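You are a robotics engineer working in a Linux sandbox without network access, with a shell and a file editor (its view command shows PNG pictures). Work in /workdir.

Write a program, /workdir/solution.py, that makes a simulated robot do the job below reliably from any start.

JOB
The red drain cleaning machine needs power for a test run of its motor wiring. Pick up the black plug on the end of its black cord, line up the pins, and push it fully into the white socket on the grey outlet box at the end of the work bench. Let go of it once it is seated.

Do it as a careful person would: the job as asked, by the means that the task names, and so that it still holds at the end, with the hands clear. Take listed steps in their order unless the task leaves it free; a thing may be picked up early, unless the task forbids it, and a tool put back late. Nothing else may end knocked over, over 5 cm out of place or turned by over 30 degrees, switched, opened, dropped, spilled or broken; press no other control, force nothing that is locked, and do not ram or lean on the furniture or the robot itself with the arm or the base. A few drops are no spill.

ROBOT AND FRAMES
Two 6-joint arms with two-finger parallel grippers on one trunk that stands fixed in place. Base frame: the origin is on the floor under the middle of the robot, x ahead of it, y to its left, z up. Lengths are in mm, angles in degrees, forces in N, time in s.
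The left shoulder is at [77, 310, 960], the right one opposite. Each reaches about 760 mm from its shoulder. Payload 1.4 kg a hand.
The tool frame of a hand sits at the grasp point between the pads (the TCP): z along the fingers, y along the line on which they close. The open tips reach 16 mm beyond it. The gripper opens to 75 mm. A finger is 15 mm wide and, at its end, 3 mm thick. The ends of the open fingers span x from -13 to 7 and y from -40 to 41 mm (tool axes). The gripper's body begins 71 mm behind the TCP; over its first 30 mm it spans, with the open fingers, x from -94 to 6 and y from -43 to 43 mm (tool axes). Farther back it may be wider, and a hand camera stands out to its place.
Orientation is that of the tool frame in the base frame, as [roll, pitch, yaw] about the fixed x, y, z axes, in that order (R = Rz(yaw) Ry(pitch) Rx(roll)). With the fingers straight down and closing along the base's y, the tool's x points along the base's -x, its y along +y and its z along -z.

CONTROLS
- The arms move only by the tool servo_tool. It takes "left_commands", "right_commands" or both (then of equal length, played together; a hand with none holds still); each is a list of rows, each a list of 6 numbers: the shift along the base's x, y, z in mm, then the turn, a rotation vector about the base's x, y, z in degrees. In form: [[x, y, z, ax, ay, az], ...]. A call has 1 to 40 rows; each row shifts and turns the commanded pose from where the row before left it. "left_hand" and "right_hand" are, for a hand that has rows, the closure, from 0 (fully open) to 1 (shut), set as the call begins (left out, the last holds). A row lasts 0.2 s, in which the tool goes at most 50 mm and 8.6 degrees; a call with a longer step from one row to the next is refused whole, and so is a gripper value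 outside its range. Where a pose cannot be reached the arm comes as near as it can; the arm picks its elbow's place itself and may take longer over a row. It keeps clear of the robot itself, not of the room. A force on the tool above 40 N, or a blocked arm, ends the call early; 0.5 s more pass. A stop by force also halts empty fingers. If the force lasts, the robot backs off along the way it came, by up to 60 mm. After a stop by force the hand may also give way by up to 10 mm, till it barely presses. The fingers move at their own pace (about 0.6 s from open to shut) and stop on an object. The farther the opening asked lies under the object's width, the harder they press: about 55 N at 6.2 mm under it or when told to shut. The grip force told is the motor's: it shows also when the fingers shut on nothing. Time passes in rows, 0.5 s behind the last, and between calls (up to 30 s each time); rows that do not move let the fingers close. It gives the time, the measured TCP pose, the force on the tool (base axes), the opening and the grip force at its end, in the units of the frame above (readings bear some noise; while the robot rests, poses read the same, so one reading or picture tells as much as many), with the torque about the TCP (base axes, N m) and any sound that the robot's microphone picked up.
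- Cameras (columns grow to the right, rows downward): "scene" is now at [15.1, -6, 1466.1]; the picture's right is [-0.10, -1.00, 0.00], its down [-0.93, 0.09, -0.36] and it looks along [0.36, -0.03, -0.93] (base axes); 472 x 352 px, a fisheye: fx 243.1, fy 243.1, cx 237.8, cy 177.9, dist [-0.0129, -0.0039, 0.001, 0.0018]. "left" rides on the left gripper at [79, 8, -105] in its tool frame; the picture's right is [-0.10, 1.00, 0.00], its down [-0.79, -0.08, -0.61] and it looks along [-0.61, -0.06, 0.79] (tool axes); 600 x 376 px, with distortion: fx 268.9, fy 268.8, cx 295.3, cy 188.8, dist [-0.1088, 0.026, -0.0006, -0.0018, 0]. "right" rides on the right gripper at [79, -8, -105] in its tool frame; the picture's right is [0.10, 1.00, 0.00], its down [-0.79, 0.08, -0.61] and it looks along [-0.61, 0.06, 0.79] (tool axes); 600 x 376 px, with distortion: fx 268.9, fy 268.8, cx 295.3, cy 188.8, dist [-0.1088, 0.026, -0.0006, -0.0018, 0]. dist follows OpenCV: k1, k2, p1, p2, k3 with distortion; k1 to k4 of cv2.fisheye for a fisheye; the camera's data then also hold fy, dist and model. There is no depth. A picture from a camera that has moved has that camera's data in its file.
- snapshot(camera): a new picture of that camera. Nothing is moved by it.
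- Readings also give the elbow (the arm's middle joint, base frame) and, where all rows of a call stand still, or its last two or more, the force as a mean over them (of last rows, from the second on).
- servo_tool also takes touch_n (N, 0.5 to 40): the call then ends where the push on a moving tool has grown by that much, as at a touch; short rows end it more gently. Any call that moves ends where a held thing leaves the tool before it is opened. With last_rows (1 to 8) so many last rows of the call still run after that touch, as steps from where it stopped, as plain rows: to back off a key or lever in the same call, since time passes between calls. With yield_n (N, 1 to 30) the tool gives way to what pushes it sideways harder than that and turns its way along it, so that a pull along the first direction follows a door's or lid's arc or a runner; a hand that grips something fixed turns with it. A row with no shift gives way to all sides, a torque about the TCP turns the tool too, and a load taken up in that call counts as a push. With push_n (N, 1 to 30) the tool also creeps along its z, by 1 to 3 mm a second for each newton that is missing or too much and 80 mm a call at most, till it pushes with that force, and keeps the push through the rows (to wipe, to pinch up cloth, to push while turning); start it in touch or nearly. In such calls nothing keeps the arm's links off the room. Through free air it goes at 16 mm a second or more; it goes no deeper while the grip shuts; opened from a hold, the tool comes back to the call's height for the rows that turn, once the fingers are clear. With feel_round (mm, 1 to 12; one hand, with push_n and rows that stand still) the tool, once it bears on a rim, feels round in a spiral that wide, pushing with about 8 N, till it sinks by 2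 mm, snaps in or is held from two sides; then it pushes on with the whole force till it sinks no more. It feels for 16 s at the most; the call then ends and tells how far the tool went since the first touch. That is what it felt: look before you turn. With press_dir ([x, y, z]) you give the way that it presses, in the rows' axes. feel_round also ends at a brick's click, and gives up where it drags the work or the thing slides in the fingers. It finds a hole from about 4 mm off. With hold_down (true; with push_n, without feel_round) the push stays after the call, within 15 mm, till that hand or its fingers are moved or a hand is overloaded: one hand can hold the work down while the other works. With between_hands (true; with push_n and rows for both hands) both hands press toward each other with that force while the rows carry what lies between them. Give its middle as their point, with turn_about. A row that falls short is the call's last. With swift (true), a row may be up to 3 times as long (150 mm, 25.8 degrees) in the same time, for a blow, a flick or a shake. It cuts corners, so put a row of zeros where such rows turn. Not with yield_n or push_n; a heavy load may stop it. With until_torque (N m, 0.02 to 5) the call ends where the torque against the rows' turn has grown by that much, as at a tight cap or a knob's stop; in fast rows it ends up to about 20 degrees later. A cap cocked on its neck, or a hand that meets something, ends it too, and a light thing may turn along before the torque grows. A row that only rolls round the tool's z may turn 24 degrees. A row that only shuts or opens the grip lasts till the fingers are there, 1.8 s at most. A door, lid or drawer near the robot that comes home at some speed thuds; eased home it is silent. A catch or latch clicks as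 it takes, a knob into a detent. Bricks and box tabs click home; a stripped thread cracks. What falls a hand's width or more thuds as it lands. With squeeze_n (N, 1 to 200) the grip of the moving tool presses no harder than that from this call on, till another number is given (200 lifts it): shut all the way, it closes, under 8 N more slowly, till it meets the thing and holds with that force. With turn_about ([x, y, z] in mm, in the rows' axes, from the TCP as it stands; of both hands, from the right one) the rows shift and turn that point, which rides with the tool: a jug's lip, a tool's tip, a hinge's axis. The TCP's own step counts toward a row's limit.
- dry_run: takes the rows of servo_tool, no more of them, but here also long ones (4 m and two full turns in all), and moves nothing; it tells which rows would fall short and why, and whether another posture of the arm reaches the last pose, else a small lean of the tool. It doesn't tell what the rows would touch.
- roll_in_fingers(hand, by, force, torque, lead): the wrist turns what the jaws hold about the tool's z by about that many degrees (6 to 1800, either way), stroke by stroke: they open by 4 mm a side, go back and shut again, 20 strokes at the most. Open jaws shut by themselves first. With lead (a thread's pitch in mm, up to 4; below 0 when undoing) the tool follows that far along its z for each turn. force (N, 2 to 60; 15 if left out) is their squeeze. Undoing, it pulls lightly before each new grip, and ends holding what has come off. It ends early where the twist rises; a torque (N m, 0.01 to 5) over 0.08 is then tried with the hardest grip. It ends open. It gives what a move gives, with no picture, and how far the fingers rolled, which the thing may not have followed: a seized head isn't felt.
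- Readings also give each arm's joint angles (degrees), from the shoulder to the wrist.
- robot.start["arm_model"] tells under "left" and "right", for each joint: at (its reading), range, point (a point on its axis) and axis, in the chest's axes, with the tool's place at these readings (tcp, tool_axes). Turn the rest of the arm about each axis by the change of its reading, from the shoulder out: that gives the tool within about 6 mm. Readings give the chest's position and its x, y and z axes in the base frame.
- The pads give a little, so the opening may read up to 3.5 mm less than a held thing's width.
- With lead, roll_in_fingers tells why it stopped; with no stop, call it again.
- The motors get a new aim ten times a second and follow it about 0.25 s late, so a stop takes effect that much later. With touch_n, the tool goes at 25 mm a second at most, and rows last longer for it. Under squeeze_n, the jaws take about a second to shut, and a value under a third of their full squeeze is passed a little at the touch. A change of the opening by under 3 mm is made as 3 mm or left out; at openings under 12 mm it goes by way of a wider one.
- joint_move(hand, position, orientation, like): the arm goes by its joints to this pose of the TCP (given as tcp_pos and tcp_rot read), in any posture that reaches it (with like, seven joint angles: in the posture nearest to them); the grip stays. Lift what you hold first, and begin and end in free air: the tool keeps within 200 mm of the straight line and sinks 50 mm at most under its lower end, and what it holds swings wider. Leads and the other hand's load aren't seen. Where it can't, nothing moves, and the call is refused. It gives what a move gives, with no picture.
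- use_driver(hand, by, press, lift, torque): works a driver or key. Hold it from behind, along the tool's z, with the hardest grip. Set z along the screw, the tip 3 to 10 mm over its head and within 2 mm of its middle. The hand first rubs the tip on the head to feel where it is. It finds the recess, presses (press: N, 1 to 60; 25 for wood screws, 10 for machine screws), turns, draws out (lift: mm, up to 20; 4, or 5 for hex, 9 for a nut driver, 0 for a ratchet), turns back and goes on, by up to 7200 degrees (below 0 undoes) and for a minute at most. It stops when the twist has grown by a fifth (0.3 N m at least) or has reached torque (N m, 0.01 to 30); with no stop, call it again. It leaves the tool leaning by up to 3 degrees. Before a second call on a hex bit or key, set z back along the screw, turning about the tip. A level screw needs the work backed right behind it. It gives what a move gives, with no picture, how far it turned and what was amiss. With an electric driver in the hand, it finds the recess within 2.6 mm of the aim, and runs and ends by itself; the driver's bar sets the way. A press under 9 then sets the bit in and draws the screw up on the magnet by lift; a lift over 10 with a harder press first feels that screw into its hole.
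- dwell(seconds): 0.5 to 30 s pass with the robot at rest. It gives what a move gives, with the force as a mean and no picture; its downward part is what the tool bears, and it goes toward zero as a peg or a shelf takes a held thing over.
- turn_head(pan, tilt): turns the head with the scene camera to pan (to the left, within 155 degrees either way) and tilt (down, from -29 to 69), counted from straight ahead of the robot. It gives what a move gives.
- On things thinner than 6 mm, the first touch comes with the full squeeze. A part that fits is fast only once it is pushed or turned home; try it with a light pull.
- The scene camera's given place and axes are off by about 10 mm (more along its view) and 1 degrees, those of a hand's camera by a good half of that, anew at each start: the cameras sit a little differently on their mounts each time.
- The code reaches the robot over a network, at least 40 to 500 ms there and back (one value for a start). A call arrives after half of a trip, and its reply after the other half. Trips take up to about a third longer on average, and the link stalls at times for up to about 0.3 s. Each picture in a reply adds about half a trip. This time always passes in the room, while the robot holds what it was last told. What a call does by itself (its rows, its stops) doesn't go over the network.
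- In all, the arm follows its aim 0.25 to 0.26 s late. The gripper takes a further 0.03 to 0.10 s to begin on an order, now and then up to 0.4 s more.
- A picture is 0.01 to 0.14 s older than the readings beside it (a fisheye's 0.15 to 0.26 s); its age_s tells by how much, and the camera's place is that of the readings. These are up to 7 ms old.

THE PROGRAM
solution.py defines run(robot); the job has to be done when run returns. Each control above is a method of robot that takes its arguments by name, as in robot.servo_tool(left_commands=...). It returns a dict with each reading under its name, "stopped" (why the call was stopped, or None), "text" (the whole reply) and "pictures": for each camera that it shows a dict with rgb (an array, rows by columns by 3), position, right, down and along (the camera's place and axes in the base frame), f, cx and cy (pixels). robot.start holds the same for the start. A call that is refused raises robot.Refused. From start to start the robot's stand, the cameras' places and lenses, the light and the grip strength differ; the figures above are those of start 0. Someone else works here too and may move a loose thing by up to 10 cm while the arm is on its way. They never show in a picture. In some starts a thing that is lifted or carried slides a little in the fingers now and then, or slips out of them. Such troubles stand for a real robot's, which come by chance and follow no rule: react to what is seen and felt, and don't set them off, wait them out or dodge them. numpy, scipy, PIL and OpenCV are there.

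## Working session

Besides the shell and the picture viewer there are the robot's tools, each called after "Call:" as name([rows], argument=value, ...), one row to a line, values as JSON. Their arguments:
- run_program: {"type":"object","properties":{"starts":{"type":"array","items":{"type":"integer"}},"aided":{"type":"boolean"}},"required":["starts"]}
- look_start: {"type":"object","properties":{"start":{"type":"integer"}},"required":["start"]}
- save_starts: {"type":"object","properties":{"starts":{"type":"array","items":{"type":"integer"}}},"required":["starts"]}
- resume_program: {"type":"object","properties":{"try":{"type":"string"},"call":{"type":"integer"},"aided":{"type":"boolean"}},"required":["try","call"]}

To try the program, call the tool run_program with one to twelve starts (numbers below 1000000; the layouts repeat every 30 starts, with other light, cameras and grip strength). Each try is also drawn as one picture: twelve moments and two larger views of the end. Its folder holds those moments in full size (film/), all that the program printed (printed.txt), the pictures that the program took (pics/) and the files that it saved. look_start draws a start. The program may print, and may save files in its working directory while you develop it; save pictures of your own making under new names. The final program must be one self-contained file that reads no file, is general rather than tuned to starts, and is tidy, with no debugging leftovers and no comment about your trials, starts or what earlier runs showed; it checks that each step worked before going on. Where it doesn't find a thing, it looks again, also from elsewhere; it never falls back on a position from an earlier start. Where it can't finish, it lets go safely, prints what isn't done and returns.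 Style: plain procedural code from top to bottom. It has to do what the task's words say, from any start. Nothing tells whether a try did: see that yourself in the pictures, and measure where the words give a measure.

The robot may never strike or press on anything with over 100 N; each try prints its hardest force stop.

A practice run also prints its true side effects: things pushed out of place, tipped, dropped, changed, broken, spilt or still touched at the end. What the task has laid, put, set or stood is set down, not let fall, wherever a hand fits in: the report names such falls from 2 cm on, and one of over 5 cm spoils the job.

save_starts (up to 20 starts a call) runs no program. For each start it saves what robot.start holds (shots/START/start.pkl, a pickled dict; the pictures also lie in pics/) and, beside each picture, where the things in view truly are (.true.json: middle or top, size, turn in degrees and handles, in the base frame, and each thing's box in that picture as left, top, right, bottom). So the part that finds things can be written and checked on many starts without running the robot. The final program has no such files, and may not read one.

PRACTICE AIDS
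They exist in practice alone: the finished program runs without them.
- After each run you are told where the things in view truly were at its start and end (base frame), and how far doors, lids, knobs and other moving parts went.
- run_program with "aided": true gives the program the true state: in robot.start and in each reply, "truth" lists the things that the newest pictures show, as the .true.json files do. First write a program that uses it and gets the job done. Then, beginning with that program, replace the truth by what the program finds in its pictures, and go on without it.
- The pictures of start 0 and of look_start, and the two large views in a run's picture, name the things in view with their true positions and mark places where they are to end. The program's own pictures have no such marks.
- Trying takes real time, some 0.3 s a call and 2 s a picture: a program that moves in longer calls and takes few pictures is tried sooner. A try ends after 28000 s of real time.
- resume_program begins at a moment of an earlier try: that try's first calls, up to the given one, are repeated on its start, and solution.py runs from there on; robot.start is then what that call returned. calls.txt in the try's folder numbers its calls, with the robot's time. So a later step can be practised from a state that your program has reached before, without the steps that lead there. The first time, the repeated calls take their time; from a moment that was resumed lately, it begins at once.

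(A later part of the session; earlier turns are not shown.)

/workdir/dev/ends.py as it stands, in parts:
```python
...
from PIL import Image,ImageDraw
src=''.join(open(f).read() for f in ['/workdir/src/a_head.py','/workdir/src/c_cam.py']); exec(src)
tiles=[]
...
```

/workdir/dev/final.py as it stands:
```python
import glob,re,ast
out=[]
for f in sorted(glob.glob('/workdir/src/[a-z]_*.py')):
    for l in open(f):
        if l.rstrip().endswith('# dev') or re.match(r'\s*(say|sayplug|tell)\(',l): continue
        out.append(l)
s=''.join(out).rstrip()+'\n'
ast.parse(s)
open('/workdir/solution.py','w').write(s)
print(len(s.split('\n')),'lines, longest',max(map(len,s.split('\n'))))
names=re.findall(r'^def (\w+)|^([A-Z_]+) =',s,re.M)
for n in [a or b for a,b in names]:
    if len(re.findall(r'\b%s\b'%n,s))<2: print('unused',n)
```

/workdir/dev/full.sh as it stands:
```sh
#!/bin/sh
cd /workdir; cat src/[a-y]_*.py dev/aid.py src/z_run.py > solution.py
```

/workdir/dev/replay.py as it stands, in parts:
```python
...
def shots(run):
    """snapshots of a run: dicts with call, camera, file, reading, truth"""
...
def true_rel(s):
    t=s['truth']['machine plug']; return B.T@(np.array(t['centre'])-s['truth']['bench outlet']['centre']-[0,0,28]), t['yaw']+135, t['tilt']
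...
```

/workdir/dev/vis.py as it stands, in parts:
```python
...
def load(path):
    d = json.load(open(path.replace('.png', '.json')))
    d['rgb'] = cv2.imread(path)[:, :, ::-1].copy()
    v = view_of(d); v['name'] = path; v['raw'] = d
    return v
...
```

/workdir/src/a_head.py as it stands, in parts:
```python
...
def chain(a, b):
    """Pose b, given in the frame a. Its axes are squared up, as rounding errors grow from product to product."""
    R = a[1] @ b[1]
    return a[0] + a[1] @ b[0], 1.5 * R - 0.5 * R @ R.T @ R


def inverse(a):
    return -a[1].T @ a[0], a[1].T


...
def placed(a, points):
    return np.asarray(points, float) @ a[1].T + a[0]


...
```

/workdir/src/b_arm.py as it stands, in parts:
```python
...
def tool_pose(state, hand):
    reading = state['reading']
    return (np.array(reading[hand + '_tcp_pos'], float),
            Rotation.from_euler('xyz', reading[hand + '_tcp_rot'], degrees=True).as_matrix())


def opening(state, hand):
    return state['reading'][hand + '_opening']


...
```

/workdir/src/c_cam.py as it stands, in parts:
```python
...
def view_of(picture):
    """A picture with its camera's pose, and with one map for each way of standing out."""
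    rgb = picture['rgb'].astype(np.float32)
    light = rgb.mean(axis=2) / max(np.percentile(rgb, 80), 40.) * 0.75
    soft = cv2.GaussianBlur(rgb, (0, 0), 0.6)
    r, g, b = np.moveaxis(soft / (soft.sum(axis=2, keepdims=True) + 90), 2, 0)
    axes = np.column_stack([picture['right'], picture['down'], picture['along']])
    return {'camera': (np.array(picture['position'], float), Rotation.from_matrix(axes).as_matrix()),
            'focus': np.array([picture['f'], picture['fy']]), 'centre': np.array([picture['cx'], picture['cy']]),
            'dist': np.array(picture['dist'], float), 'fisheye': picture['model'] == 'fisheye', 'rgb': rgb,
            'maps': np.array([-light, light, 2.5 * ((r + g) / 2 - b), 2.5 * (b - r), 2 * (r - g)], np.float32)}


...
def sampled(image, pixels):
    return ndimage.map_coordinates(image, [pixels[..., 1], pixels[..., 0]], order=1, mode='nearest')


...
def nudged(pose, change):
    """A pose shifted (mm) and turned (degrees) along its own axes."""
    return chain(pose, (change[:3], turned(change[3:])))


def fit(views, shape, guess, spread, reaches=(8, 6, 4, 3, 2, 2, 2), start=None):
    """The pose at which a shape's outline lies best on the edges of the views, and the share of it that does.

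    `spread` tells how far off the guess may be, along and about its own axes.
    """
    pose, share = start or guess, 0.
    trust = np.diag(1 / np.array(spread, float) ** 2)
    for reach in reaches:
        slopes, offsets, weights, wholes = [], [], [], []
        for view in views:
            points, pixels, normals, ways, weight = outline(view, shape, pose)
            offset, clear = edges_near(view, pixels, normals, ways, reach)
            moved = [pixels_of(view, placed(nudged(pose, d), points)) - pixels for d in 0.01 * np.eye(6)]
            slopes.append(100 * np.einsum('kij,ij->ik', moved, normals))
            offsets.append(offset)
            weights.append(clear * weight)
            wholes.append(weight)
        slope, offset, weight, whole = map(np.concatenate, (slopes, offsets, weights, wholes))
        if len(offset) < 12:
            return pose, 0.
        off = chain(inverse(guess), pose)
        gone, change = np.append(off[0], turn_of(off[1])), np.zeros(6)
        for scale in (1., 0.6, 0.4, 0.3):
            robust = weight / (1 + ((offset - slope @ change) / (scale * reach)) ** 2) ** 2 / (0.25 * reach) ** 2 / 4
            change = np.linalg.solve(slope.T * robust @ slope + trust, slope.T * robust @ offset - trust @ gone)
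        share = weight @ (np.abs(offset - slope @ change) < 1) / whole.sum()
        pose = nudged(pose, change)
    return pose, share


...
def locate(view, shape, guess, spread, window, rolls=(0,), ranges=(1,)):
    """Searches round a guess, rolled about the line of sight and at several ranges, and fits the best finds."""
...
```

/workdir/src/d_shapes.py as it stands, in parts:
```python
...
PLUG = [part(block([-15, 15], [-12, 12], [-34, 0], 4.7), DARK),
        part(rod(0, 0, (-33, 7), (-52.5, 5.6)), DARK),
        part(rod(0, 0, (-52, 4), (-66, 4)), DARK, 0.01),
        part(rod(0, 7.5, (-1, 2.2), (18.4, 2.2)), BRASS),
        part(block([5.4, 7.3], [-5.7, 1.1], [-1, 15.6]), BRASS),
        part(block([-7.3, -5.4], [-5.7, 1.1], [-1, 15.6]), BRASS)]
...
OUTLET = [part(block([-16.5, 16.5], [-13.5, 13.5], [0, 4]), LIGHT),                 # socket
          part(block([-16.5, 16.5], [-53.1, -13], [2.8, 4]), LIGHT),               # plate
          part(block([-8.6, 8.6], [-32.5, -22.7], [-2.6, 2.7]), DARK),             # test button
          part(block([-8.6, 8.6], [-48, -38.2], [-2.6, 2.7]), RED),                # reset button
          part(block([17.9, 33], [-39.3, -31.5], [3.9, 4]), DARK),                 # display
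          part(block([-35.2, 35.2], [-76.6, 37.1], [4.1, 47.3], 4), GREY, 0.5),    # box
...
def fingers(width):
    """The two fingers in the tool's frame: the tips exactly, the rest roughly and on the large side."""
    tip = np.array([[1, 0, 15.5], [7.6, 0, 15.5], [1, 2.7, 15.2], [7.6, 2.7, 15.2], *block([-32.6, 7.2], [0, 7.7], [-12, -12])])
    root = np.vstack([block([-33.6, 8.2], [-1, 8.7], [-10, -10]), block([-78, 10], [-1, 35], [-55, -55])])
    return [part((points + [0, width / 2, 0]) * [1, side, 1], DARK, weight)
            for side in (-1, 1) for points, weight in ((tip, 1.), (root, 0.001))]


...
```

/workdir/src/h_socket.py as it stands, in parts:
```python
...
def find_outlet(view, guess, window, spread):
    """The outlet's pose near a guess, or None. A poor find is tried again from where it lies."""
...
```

View /workdir/runs/055_start7318/film.png

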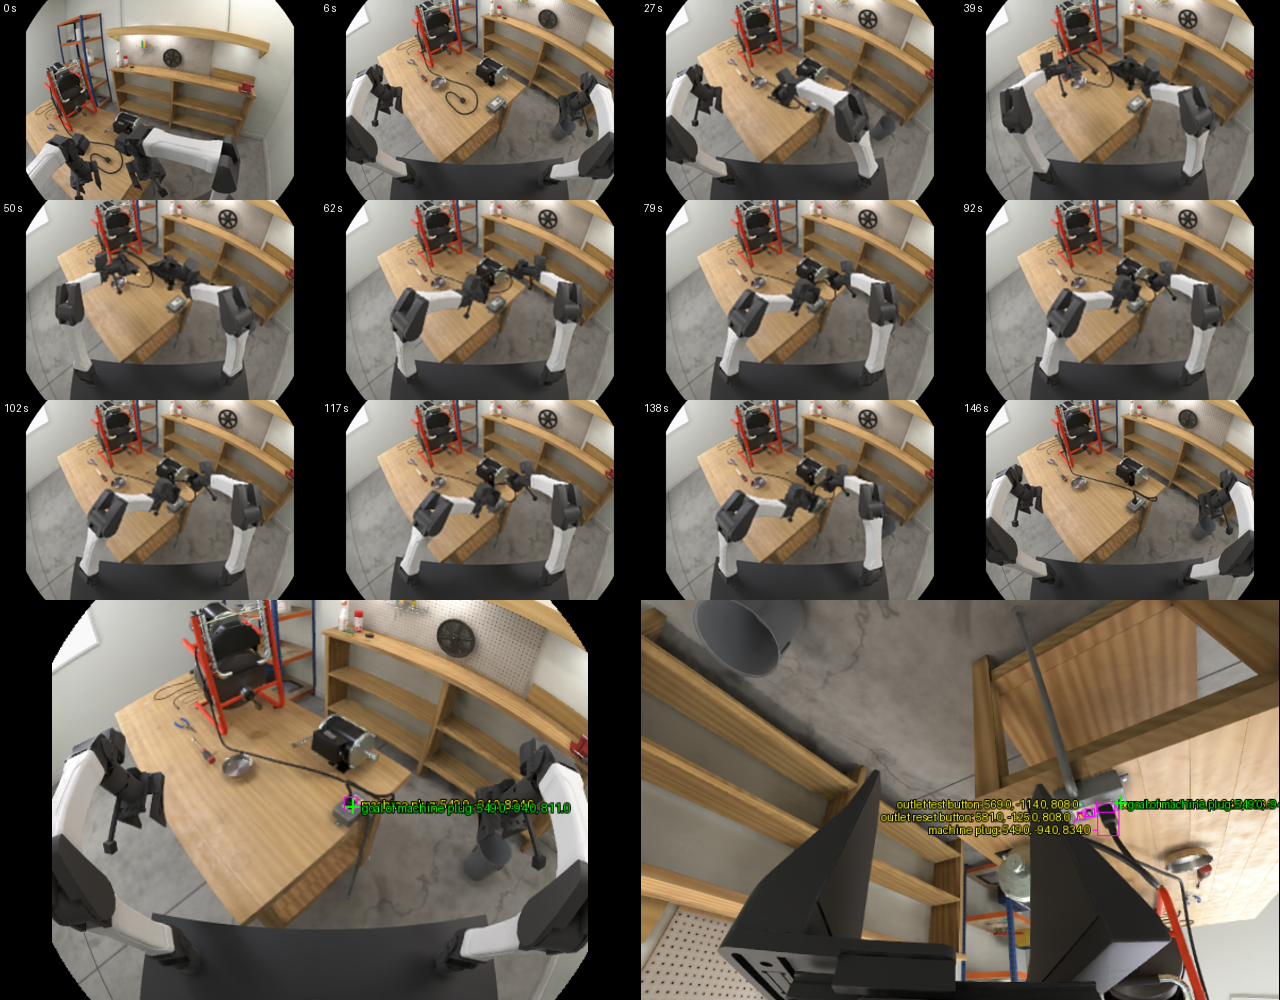

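```bash
cd /workdir; sh dev/full.sh
```

```text
(no output)
```

Call:
run_program(starts=[7318,110], aided=true)

```text
start 7318: the program ran to its end; ended at 156 s after 128 calls; force stops 0; side effects: none; picture: runs/056_start7318/film.png
truly, at the start (base frame, mm): machine plug middle [605.0, 117.0, 772.0], turned 135.0 degrees; bench outlet middle [549.0, -94.0, 806.0], turned -135.0 degrees; outlet test button middle [569.0, -114.0, 808.0], slid to -0.0 (shut 0.0, open 2.0); outlet reset button middle [581.0, -125.0, 808.0], slid to -0.0 (shut 0.0, open 2.0)
truly, at the end (base frame, mm): machine plug middle [549.0, -94.0, 834.0], turned -135.0 degrees; bench outlet middle [549.0, -94.0, 806.0], turned -135.0 degrees; outlet reset button middle [581.0, -125.0, 808.0], slid to -0.0 (shut 0.0, open 2.0); outlet test button middle [569.0, -114.0, 808.0], slid to -0.0 (shut 0.0, open 2.0)
truly, parts that move: outlet test button slides from 0 (shut) to 2 (open) mm: -0 at the start, -0 to -0 on the way, -0 at the end; outlet reset button slides from 0 (shut) to 2 (open) mm: -0 at the start, -0 to -0 on the way, -0 at the end; new motor pulley turns from 0 (shut) to 360 (open) degrees: 0 at the start, 0 to 0 on the way, 0 at the end; new motor hose barb turns from 0 (shut) to 3 (open) degrees: -0 at the start, -0 to -0 on the way, -0 at the end; new motor direction switch turns from -24 (shut) to 24 (open) degrees: -0 at the start, -0 to -0 on the way, -0 at the end; new motor cord locknut turns from 0 (shut) to 3 (open) degrees: 0 at the start, 0 to 0 on the way, 0 at the end
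The plug is seated in the socket.

start 110: the program ran to its end; ended at 108 s after 76 calls; force stops 0; side effects: none; picture: runs/056_start110/film.png
truly, at the start (base frame, mm): machine plug middle [605.0, 118.0, 772.0], turned 135.0 degrees; bench outlet middle [549.0, -94.0, 806.0], turned -135.0 degrees; outlet test button middle [569.0, -114.0, 808.0], slid to -0.0 (shut 0.0, open 2.0); outlet reset button middle [581.0, -125.0, 808.0], slid to -0.0 (shut 0.0, open 2.0)
truly, at the end (base frame, mm): machine plug middle [549.0, -94.0, 834.0], turned -134.0 degrees; bench outlet middle [549.0, -94.0, 806.0], turned -135.0 degrees; outlet reset button middle [581.0, -125.0, 808.0], slid to -0.0 (shut 0.0, open 2.0); outlet test button middle [569.0, -114.0, 808.0], slid to -0.0 (shut 0.0, open 2.0)
truly, parts that move: outlet test button slides from 0 (shut) to 2 (open) mm: -0 at the start, -0 to -0 on the way, -0 at the end; outlet reset button slides from 0 (shut) to 2 (open) mm: -0 at the start, -0 to -0 on the way, -0 at the end; new motor pulley turns from 0 (shut) to 360 (open) degrees: 0 at the start, 0 to 0 on the way, 0 at the end; new motor hose barb turns from 0 (shut) to 3 (open) degrees: -0 at the start, -0 to -0 on the way, -0 at the end; new motor reset button slides from 0 (shut) to 3 (open) mm: -0 at the start, -0 to -0 on the way, -0 at the end; new motor direction switch turns from -24 (shut) to 24 (open) degrees: -0 at the start, -0 to -0 on the way, -0 at the end; new motor cord locknut turns from 0 (shut) to 3 (open) degrees: 0 at the start, 0 to 0 on the way, 0 at the end
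The plug is seated in the socket.
```

```bash
cd /workdir; cp dev/old/final_054.py solution.py; for s in 7318 110; do echo == $s; grep -v 'dish' runs/056_start$s/log.txt | awk -F'[# ]' '$2>=36' | cut -c1-120 | head -64; done
```

```text
== 7318
#36 held 0.72 [-0.4,0.3,-0.3] [0.5,-0.2,3.1] -7.61
#42   box 0.78 [12.8,-7.5,-4.5] [-2.2,-2.6,4.8]
#48 held 0.84 [0.3,0.5,-0.5] [1.0,0.4,1.7] -7.71
#48   box 0.71 [3.0,-1.5,1.2] [0.9,-0.4,-0.6]
#49   box 0.40 [0.1,9.8,-9.2] [-4.9,0.9,1.3]
#49   box 0.40 [0.4,10.0,-9.5] [-5.4,1.0,0.7]
#49   box 0.40 [0.4,10.0,-9.4] [-5.4,1.0,0.8]
#52 held 0.79 [0.4,-0.3,-1.1] [2.4,0.1,-0.0] -8.05
#52   box 0.71 [-0.0,0.4,0.3] [0.1,-0.1,-0.2]
#53   box 0.54 [-4.1,10.4,-7.1] [-2.8,0.4,5.1]
#53   side 0.72 [0.6,-0.7,-49.1] [1.0,-0.2,-0.0] -> [0.6,-0.8,-49.1] [-4.2,-0.1,0.0]
#53     TRUE  [-0.7,-4.9,-49.0] -134.00 7
#57 held 0.82 [0.4,0.2,-1.6] [-3.2,0.1,-0.0] -9.55
#57   box 0.69 [-0.4,-7.2,0.6] [0.1,0.0,-0.2]
#58   box 0.42 [1.4,-1.2,-0.4] [1.2,-0.4,0.7]
#58   box 0.44 [-0.5,1.0,0.9] [0.2,-0.9,-1.2]
#58   box 0.42 [1.4,-1.2,-0.4] [1.2,-0.4,0.7]
#62 held 0.79 [0.4,0.5,-1.7] [-3.3,-0.1,-0.1] -9.70
#62   box 0.70 [0.4,0.4,0.1] [0.1,-0.1,-0.0]
#63   box 0.47 [1.1,-1.1,-0.5] [0.8,-0.3,0.5]
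#63   box 0.48 [1.1,-1.1,-0.5] [0.9,-0.3,0.6]
#63   box 0.48 [0.6,-0.5,-0.1] [0.5,-0.5,-0.1]
#64 held 0.77 [0.4,0.5,-1.6] [-3.3,-0.1,-0.1] -9.66
#64   box 0.68 [-0.1,-0.0,0.0] [0.0,0.1,0.1]
#65   box 0.54 [0.4,-0.2,-0.1] [0.5,-0.2,0.5]
#65   side 0.64 [0.1,-0.3,-36.1] [-0.2,-0.1,1.0] -> [0.2,-7.2,-36.1] [-0.5,-0.1,1.0]
#65     TRUE  [-0.7,-7.8,-36.0] -135.00 2
#68 held 0.84 [0.4,0.6,-1.3] [-3.5,0.0,-0.1] -9.39
#68   box 0.72 [-0.6,1.5,-0.6] [1.6,-0.0,-0.3]
#69   box 0.57 [-0.2,0.4,0.1] [-0.2,0.1,-0.1]
#69   side 0.78 [1.5,-3.0,-36.7] [-1.4,-0.0,1.5] -> [1.4,-0.5,-37.1] [-1.3,-0.0,1.5]
#69     TRUE  [-0.0,-1.4,-38.0] -135.00 1
#73   box 0.53 [-0.1,0.3,0.7] [0.2,-0.9,-1.4]
#73   box 0.53 [-0.2,0.4,0.7] [0.1,-0.9,-1.4]
#73   box 0.53 [-0.2,0.4,0.7] [0.1,-0.9,-1.4]
#77   box 0.55 [0.2,-0.3,0.3] [0.5,-0.2,-0.3]
#77   side 0.85 [0.0,0.1,-5.4] [0.2,0.1,1.6] -> [-0.0,-1.4,-8.4] [0.2,0.1,1.6]
#77     TRUE  [-2.8,0.0,-7.0] -136.00 1
#81   box 0.57 [-0.2,-0.4,-0.4] [-0.1,0.1,-0.2]
#81   side 0.78 [1.0,2.4,-3.7] [-0.4,0.1,1.4] -> [1.0,2.2,-3.7] [-0.4,0.1,1.4]
#81     TRUE  [-2.1,3.5,-1.0] -135.00 1
#85   box 0.55 [0.9,-0.7,-0.2] [0.5,-0.2,0.4]
#85   side 0.74 [1.8,1.2,-5.1] [-0.1,0.1,1.4] -> [1.9,-3.0,-5.6] [-0.1,0.1,1.4]
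#85     TRUE  [0.0,0.0,-3.0] -136.00 2
#90 held 0.77 [0.6,3.8,-0.7] [-1.3,0.1,0.6] -8.35
#90   box 0.75 [-0.1,-3.2,-3.7] [0.1,-0.0,-0.2]
#91   box 0.60 [-0.0,0.9,0.9] [-1.4,0.3,-0.9]
#91   side 0.67 [1.2,-0.8,-47.7] [2.0,0.2,2.4] -> [1.0,4.1,-47.3] [1.4,0.2,2.4]
#91     TRUE  [0.0,2.8,-48.0] -136.00 2
#95 held 0.77 [0.9,3.9,-0.6] [-1.5,0.2,0.6] -8.23
#95   box 0.74 [1.2,5.2,1.6] [-0.3,0.1,0.2]
#96   box 0.66 [-0.5,0.7,0.2] [0.2,-0.4,-0.4]
#96   side 0.67 [-0.7,-7.3,-39.3] [1.1,-0.0,1.1] -> [-0.8,-3.1,-39.1] [0.4,-0.0,1.1]
#96     TRUE  [-2.1,-3.5,-39.0] -135.00 1
#98 held 0.77 [0.9,3.9,-0.5] [-1.6,0.1,0.6] -8.14
#98   box 0.71 [0.2,3.8,0.3] [0.2,-0.1,0.0]
#99   box 0.66 [-0.5,0.1,0.2] [-0.0,0.1,-0.1]
#99   side 0.67 [0.3,-4.3,-35.3] [0.1,0.2,1.3] -> [0.2,-0.2,-35.0] [-0.4,0.2,1.3]
#99     TRUE  [-0.7,-0.7,-35.0] -135.00 0
#102   box 0.66 [-0.6,0.6,0.2] [0.2,0.0,-0.2]
#102   side 0.65 [1.4,-0.2,-6.7] [0.2,0.3,1.2] -> [1.4,-1.6,-8.2] [0.2,0.3,1.2]
#102     TRUE  [-0.7,-0.7,-6.0] -135.00 1
#106   box 0.66 [-0.2,0.2,0.2] [-0.1,-0.1,-0.3]
#106   side 0.79 [2.5,-0.5,-6.3] [0.2,0.3,1.8] -> [2.5,0.1,-5.8] [0.2,0.3,1.8]
== 110
#41   box 0.75 [12.6,-5.1,-7.1] [0.6,0.2,1.1]
#48 held 0.81 [0.1,0.0,-0.9] [0.7,-0.3,0.2] -8.17
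#48   box 0.76 [0.1,-6.4,-2.1] [-1.3,-0.9,-0.7]
#49   box 0.68 [-9.1,1.3,-1.9] [0.0,0.8,-0.5]
#49   side 0.69 [0.9,6.7,-47.8] [3.1,1.1,1.7] -> [0.9,3.9,-49.1] [0.7,1.1,1.7]
#49     TRUE  [0.0,2.8,-49.0] -136.00 2
#53 held 0.82 [0.4,-0.2,-1.1] [-1.0,-0.2,0.2] -8.69
#53   box 0.70 [0.5,-6.1,-0.3] [0.1,-0.2,-0.3]
#54   box 0.69 [0.9,-1.0,-0.9] [0.1,0.0,0.4]
#54   side 0.78 [0.6,5.8,-35.1] [0.8,-0.1,1.4] -> [0.7,0.5,-35.4] [0.8,-0.1,1.4]
#54     TRUE  [-0.0,-1.4,-36.0] -135.00 1
#58   box 0.67 [-1.3,1.4,0.7] [0.0,-0.1,-0.7]
#58   side 1.00 [1.0,0.8,-6.1] [-0.1,0.1,1.3] -> [1.0,-0.8,-8.0] [-0.1,0.1,1.3]
#58     TRUE  [-0.0,-1.4,-7.0] -135.00 2
#60 down pos [-315.7,-457.6,-837.8] rot [0.8,-0.8,1.9] F [-2.3,1.5,-1.9]  
#60     TRUE  [-0.7,-0.7,-2.0] -135.00 2
#60 before 13 pos [-315.7,-457.6,-837.8] rot [0.8,-0.8,1.9] F [-2.3,1.5,-1.9]  
#60     TRUE  [-0.7,-0.7,-2.0] -135.00 2
#61 before 16 pos [-315.7,-457.6,-837.6] rot [1.9,-1.2,1.9] F [-2.7,2.0,-1.0]  
#61     TRUE  [-0.7,-0.7,-2.0] -134.00 1
#62 pushed 16 pos [-315.4,-457.5,-836.4] rot [1.6,-1.0,1.6] F [-2.2,9.3,-3.7]  ['heard: snap']
#62     TRUE  [-0.7,-0.7,0.0] -134.00 1
#63 pulled pos [-316.0,-458.3,-837.8] rot [1.8,-1.1,1.6] F [-1.1,6.5,-0.1]  
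#63     TRUE  [-0.7,-0.7,0.0] -134.00 1
#68   box 0.76 [-4.2,2.2,-2.7] [1.2,0.2,-0.1]
#68 sits 0.60 [-0.2,-0.0,0.5] 0.59
#74   box 0.77 [0.2,0.9,-0.2] [0.0,0.2,-0.0]
#74 sits 0.58 [0.1,-0.2,0.8] 0.41
#76     TRUE end [0.0,0.0,0.0] -134.00 0
```

```bash
cd /workdir; cat > dev/m35.py <<'E'
exec(open('/workdir/dev/replay.py').read())
st,S=shots('056_start7318')
ims=[]
for s in S:
    if s['camera']=='right' and s['call'] in (49,58,65,99):
        im=cv2.imread(s['file']); ims.append(cv2.resize(im[20:300,120:480],None,fx=1.6,fy=1.6,interpolation=cv2.INTER_CUBIC))
cv2.imwrite('pics/side7318.png',np.vstack([np.hstack(ims[:2]),np.hstack(ims[2:])]))
E
python3 dev/m35.py; cat dev/base.py | head -20
```

```text
import glob as _g
for _f in sorted(_g.glob('/workdir/src/*.py')): exec(compile(open(_f).read(), _f, 'exec'))
exec(open('/workdir/dev/vis.py').read())
np.set_printoptions(suppress=True, linewidth=170, precision=2)
```

View /workdir/pics/side7318.png

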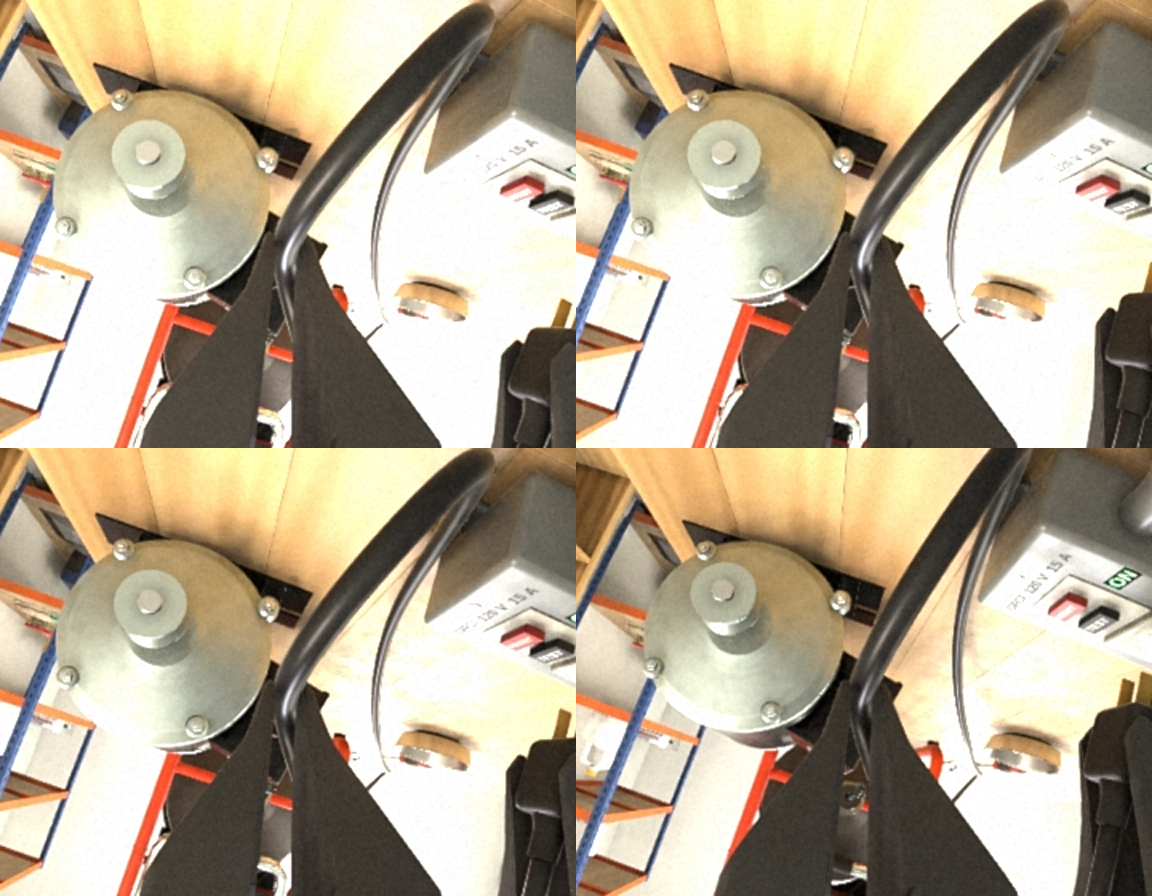

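```bash
cd /workdir; cat > dev/m36.py <<'E'
exec(open('/workdir/dev/replay.py').read())
rows=[]
for d in sorted(sum([glob.glob('/workdir/runs/%s*'%p) for p in ('038','039','041','042','043','044','053','056')],[])):
    run=d.split('/')[-1]
    try: st,S=shots(run)
    except Exception as e: continue
    L=open(d+'/log.txt').read().split('\n'); box={}; side={}
    for l in L:
        w=l.split()
        if len(w)>2 and w[1]=='box': box.setdefault(int(w[0][1:]),[]).append(float(w[2]))
        if len(w)>2 and w[1]=='side': side[int(w[0][1:])]=float(w[2])
    R=[s for s in S if s['camera']=='right' and s['call'] in box]; F=[s for s in S if s['camera']=='left' and s['call'] in box]
    if not R: continue
    sat=lambda s:(cv2.imread(s['file']).min(axis=2)>243).mean()
    rows.append((np.median([max(box[s['call']]) for s in R]),run,np.median([sat(s) for s in R]),np.median([max(box[s['call']]) for s in F]),np.median([sat(s) for s in F]),min(side.values()) if side else 0))
rows.sort()
for r in rows[:12]+rows[12::8]: print('%.2f %s sat %.2f | front %.2f sat %.2f | side min %.2f'%r)
print(len(rows)); print('most washed out:',[('%s %.2f %.2f'%(r[1],r[2],r[0])) for r in sorted(rows,key=lambda r:-r[2])[:6]]); print('front lowest',sorted(round(r[3],2) for r in rows)[:6])
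E
python3 dev/m36.py
```

```text
0.00 044_start218 sat 0.03 | front 0.69 sat 0.00 | side min 0.00
0.38 038_start27 sat 0.02 | front 0.69 sat 0.00 | side min 0.51
0.56 039_start41 sat 0.01 | front 0.67 sat 0.03 | side min 0.64
0.56 056_start7318 sat 0.14 | front 0.71 sat 0.00 | side min 0.64
0.60 042_start112 sat 0.00 | front 0.71 sat 0.01 | side min 0.67
0.61 053_start217 sat 0.00 | front 0.66 sat 0.02 | side min 0.74
0.62 044_start211 sat 0.00 | front 0.66 sat 0.00 | side min 0.64
0.62 044_start215 sat 0.01 | front 0.67 sat 0.00 | side min 0.75
0.63 038_start35 sat 0.00 | front 0.68 sat 0.01 | side min 0.75
0.63 041_start207 sat 0.01 | front 0.72 sat 0.00 | side min 0.69
0.63 042_start119 sat 0.00 | front 0.69 sat 0.07 | side min 0.63
0.63 043_start126 sat 0.00 | front 0.68 sat 0.01 | side min 0.72
0.63 044_start216 sat 0.01 | front 0.73 sat 0.01 | side min 0.64
0.65 041_start206 sat 0.02 | front 0.71 sat 0.01 | side min 0.73
0.67 042_start118 sat 0.00 | front 0.72 sat 0.02 | side min 0.75
0.67 043_start36 sat 0.02 | front 0.71 sat 0.00 | side min 0.57
0.69 042_start123 sat 0.00 | front 0.72 sat 0.00 | side min 0.72
0.69 053_start120 sat 0.00 | front 0.60 sat 0.03 | side min 0.76
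0.71 053_start124 sat 0.00 | front 0.72 sat 0.01 | side min 0.73
0.72 042_start116 sat 0.01 | front 0.66 sat 0.01 | side min 0.81
74
most washed out: ['056_start7318 0.14 0.56', '038_start31 0.04 0.69', '044_start218 0.03 0.00', '039_start43 0.02 0.66', '053_start36 0.02 0.66', '041_start206 0.02 0.65']
front lowest [np.float64(0.5), np.float64(0.56), np.float64(0.6), np.float64(0.64), np.float64(0.64), np.float64(0.66)]
```

```bash
cd /workdir; python3 - <<'E'
p='src/c_cam.py'; s=open(p).read()
s=s.replace('''    """A picture with its camera's pose, and with one map for each way of standing out."""''','''    """A picture with its camera's pose, a map for each way of standing out, and one that is low where it is washed out."""''')
s=s.replace("""            'maps': np.array([-light, light, 2.5 * ((r + g) / 2 - b), 2.5 * (b - r), 2 * (r - g)], np.float32)}
""","""            'maps': np.array([-light, light, 2.5 * ((r + g) / 2 - b), 2.5 * (b - r), 2 * (r - g)], np.float32),
            'telling': np.clip((250 - cv2.erode(soft.mean(axis=2), np.ones((5, 5)))) / 30, 0.3, 1)}
""")
s=s.replace("""            wholes.append(weight)
""","""            wholes.append(weight * np.maximum(clear, sampled(view['telling'], pixels)))
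""")
open(p,'w').write(s)
E
cat > dev/m37.py <<'E'
exec(open('/workdir/dev/replay.py').read())
def bright(s,st,g):
    f=s['file']; d=json.load(open(f.replace('.png','.json'))); d['rgb']=np.clip(cv2.imread(f)[:,:,::-1]*g,0,255).astype(np.uint8)
    v=view_of(d); st['reading']=s['reading']; tool=tool_pose(st,'right'); v['camera']=chain(v['camera'],st['mount']['right'])
    v['screens']=[(f,tool) for f in fingers(opening(st,'right')-1)]; return v
for d in sorted(glob.glob('/workdir/runs/056*')+glob.glob('/workdir/runs/053*')[:10]):
    run=d.split('/')[-1]; st,S=shots(run)
    calls=[int(l.split()[0][1:]) for l in open(d+'/log.txt') if ' side ' in l]
    s=[s for s in S if s['call']==calls[1]][0]
    true=(np.array(s['truth']['bench outlet']['centre'])+[0,0,5.],B); rel=true_rel(s)[0]; line=run[4:]+' '
    ref=None
    for g in (1.,1.4,1.8,2.4):
        v=bright(s,st,g)
        if ref is None:
            ref=find_outlet(v,true,50,[15,15,15,4,4,4])
            if ref is None: break
        v['screens']+=[(p,chain(ref,(rel,np.eye(3)))) for p in PLUG[:2]]
        guess=nudged(ref,np.array([4,-4,3,1,-1,1.]))
        a,new=locate(v,OUTLET,guess,[15,15,15,4,4,4],50,(-4,0,4),(0.94,1,1.06))
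        t=v['telling']; v['telling']=np.ones_like(t); b,old=locate(v,OUTLET,guess,[15,15,15,4,4,4],50,(-4,0,4),(0.94,1,1.06))
        line+='| sat %.2f %.2f>%.2f %s '%((v['rgb'].min(axis=2)>243).mean(),old,new,str(np.round(placed(inverse(ref),a[0]),1)).replace('  ',' '))
    print(line)
E
python3 dev/m37.py
```

```text
start120 | sat 0.00 0.68>0.68 [ 0.9 -0.9 -0.6] | sat 0.04 0.68>0.68 [ 0.8 -0.8 -0.6] | sat 0.19 0.52>0.57 [ 1.4 -1. -1.2] | sat 0.37 0.39>0.49 [ 0.6 -0.9 -0.3] 
start124 | sat 0.01 0.71>0.71 [ 0. -0. -0.] | sat 0.13 0.66>0.68 [ 0.5 -0.2 -0.3] | sat 0.27 0.45>0.55 [-3.3 2.5 1.6] | sat 0.39 0.36>0.50 [ 4.9 -3.9 -3.7] 
start214 | sat 0.01 0.71>0.71 [ 0. -0. -0.] | sat 0.13 0.66>0.68 [ 0.4 -0.3 -0.6] | sat 0.30 0.38>0.50 [-0.1 0.4 -0.2] | sat 0.41 0.34>0.50 [-1.  1.1 1.1] 
start217 | sat 0.00 0.62>0.62 [-0. -0. 0.] | sat 0.02 0.61>0.61 [ 0.3 0.2 -0.2] | sat 0.13 0.52>0.57 [ 1. -0.3 -0.9] | sat 0.31 0.36>0.49 [ 4.4 -1.3 -3.7] 
start218 | sat 0.02 0.70>0.70 [ 0.2 -0.2 -0.2] | sat 0.18 0.55>0.61 [ 1. -0.7 -0.7] | sat 0.33 0.40>0.54 [ 4.9 -2. -4.2] | sat 0.45 0.38>0.55 [ 5.4 -2.2 -4.5] 
start34 | sat 0.00 0.67>0.67 [ 0.7 -1. -0.6] | sat 0.05 0.68>0.68 [ 0.7 -0.9 -0.5] | sat 0.20 0.56>0.60 [ 1.3 -1.3 -1.3] | sat 0.35 0.41>0.51 [ 0.8 -0.8 -0.5] 
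start36 | sat 0.01 0.68>0.68 [-0.4 0.4 0.3] | sat 0.14 0.65>0.66 [ 0.1 0.1 -0. ] | sat 0.26 0.46>0.57 [ 1.7 -0.7 -1.3] | sat 0.40 0.37>0.54 [ 5.2 -3. -4.2] 
start37 | sat 0.00 0.70>0.70 [ 0.1 -0.1 -0.1] | sat 0.06 0.68>0.69 [ 0.7 -0.4 -0.5] | sat 0.22 0.49>0.58 [ 2.4 -1.5 -1.9] | sat 0.36 0.36>0.50 [ 5.2 -2.5 -3.9] 
start40 | sat 0.01 0.72>0.72 [-0. 0. 0.] | sat 0.16 0.60>0.64 [ 0.3 0. -0.2] | sat 0.29 0.38>0.50 [ 0.2 -0.4 -0.1] | sat 0.42 0.35>0.49 [ 2.3 -1.8 -1.8] 
start42 | sat 0.00 0.67>0.67 [ 0.3 -0.6 -0.2] | sat 0.03 0.66>0.67 [ 0.3 -0.5 -0.2] | sat 0.17 0.54>0.61 [ 1.2 -1. -1. ] | sat 0.33 0.37>0.50 [ 1. -1.3 -0.7] 
start110 | sat 0.00 0.66>0.66 [-0. 0. 0.] | sat 0.13 0.66>0.68 [-0.1 0.4 0.1] | sat 0.29 0.42>0.53 [ 0.7 0.2 -0.7] | sat 0.41 0.38>0.54 [ 5.2 -1.8 -4.3] 
start7318 | sat 0.15 0.54>0.60 [-0.1 0.1 0. ] | sat 0.36 0.38>0.53 [ 7.8 -6.6 -6.3] | sat 0.45 0.36>0.52 [ 4.5 -4.1 -3.5] | sat 0.55 0.25>0.44 [ 4.6 -2.1 -3.6] 
```

```bash
cd /workdir; cp dev/old/src_054/* src/; python3 dev/final.py; cmp solution.py dev/old/final_054.py && echo identical; grep -nE 'open\(|pickle|truth|TRUTH|say\(|tell\(|peek|# dev|import ' solution.py; grep -c '' solution.py; tail -32 solution.py
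```

```text
1088 lines, longest 128
unused run
identical
6:import cv2
7:import numpy as np
8:from scipy import ndimage
9:from scipy.spatial import ConvexHull
10:from scipy.spatial.transform import Rotation
1087


def do_job(state):
    """What is left undone, or None."""
    get_ready(state)
    undone = None
    for _ in range(5):
        park(state)
        outlet, cord = survey(state)
        if outlet is None or cord is None:
            undone = 'the outlet or the cord was not found'
            continue
        grip = pick_up_cord(state, cord)
        if grip is None:
            undone = 'the cord could not be picked up'
        elif lead_cord(state, outlet, HANG) and plug_in(state, outlet):
            return None
        else:
            undone = 'the plug could not be seated'
            move(state, left=PARKED['left'])
            if lead_cord(state, outlet, HANG[:1]):
                move(state, step=15, right=raised(grip, 170))
                move(state, step=10, right=shifted(grip, 8 * UP))
        let_go_of_cord(state)
    return undone


def run(robot):
    state = begin(robot)
    undone = do_job(state)
    park(state)
    print('The plug is seated in the socket.' if undone is None else f'The plug is not in the socket: {undone}.')
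```

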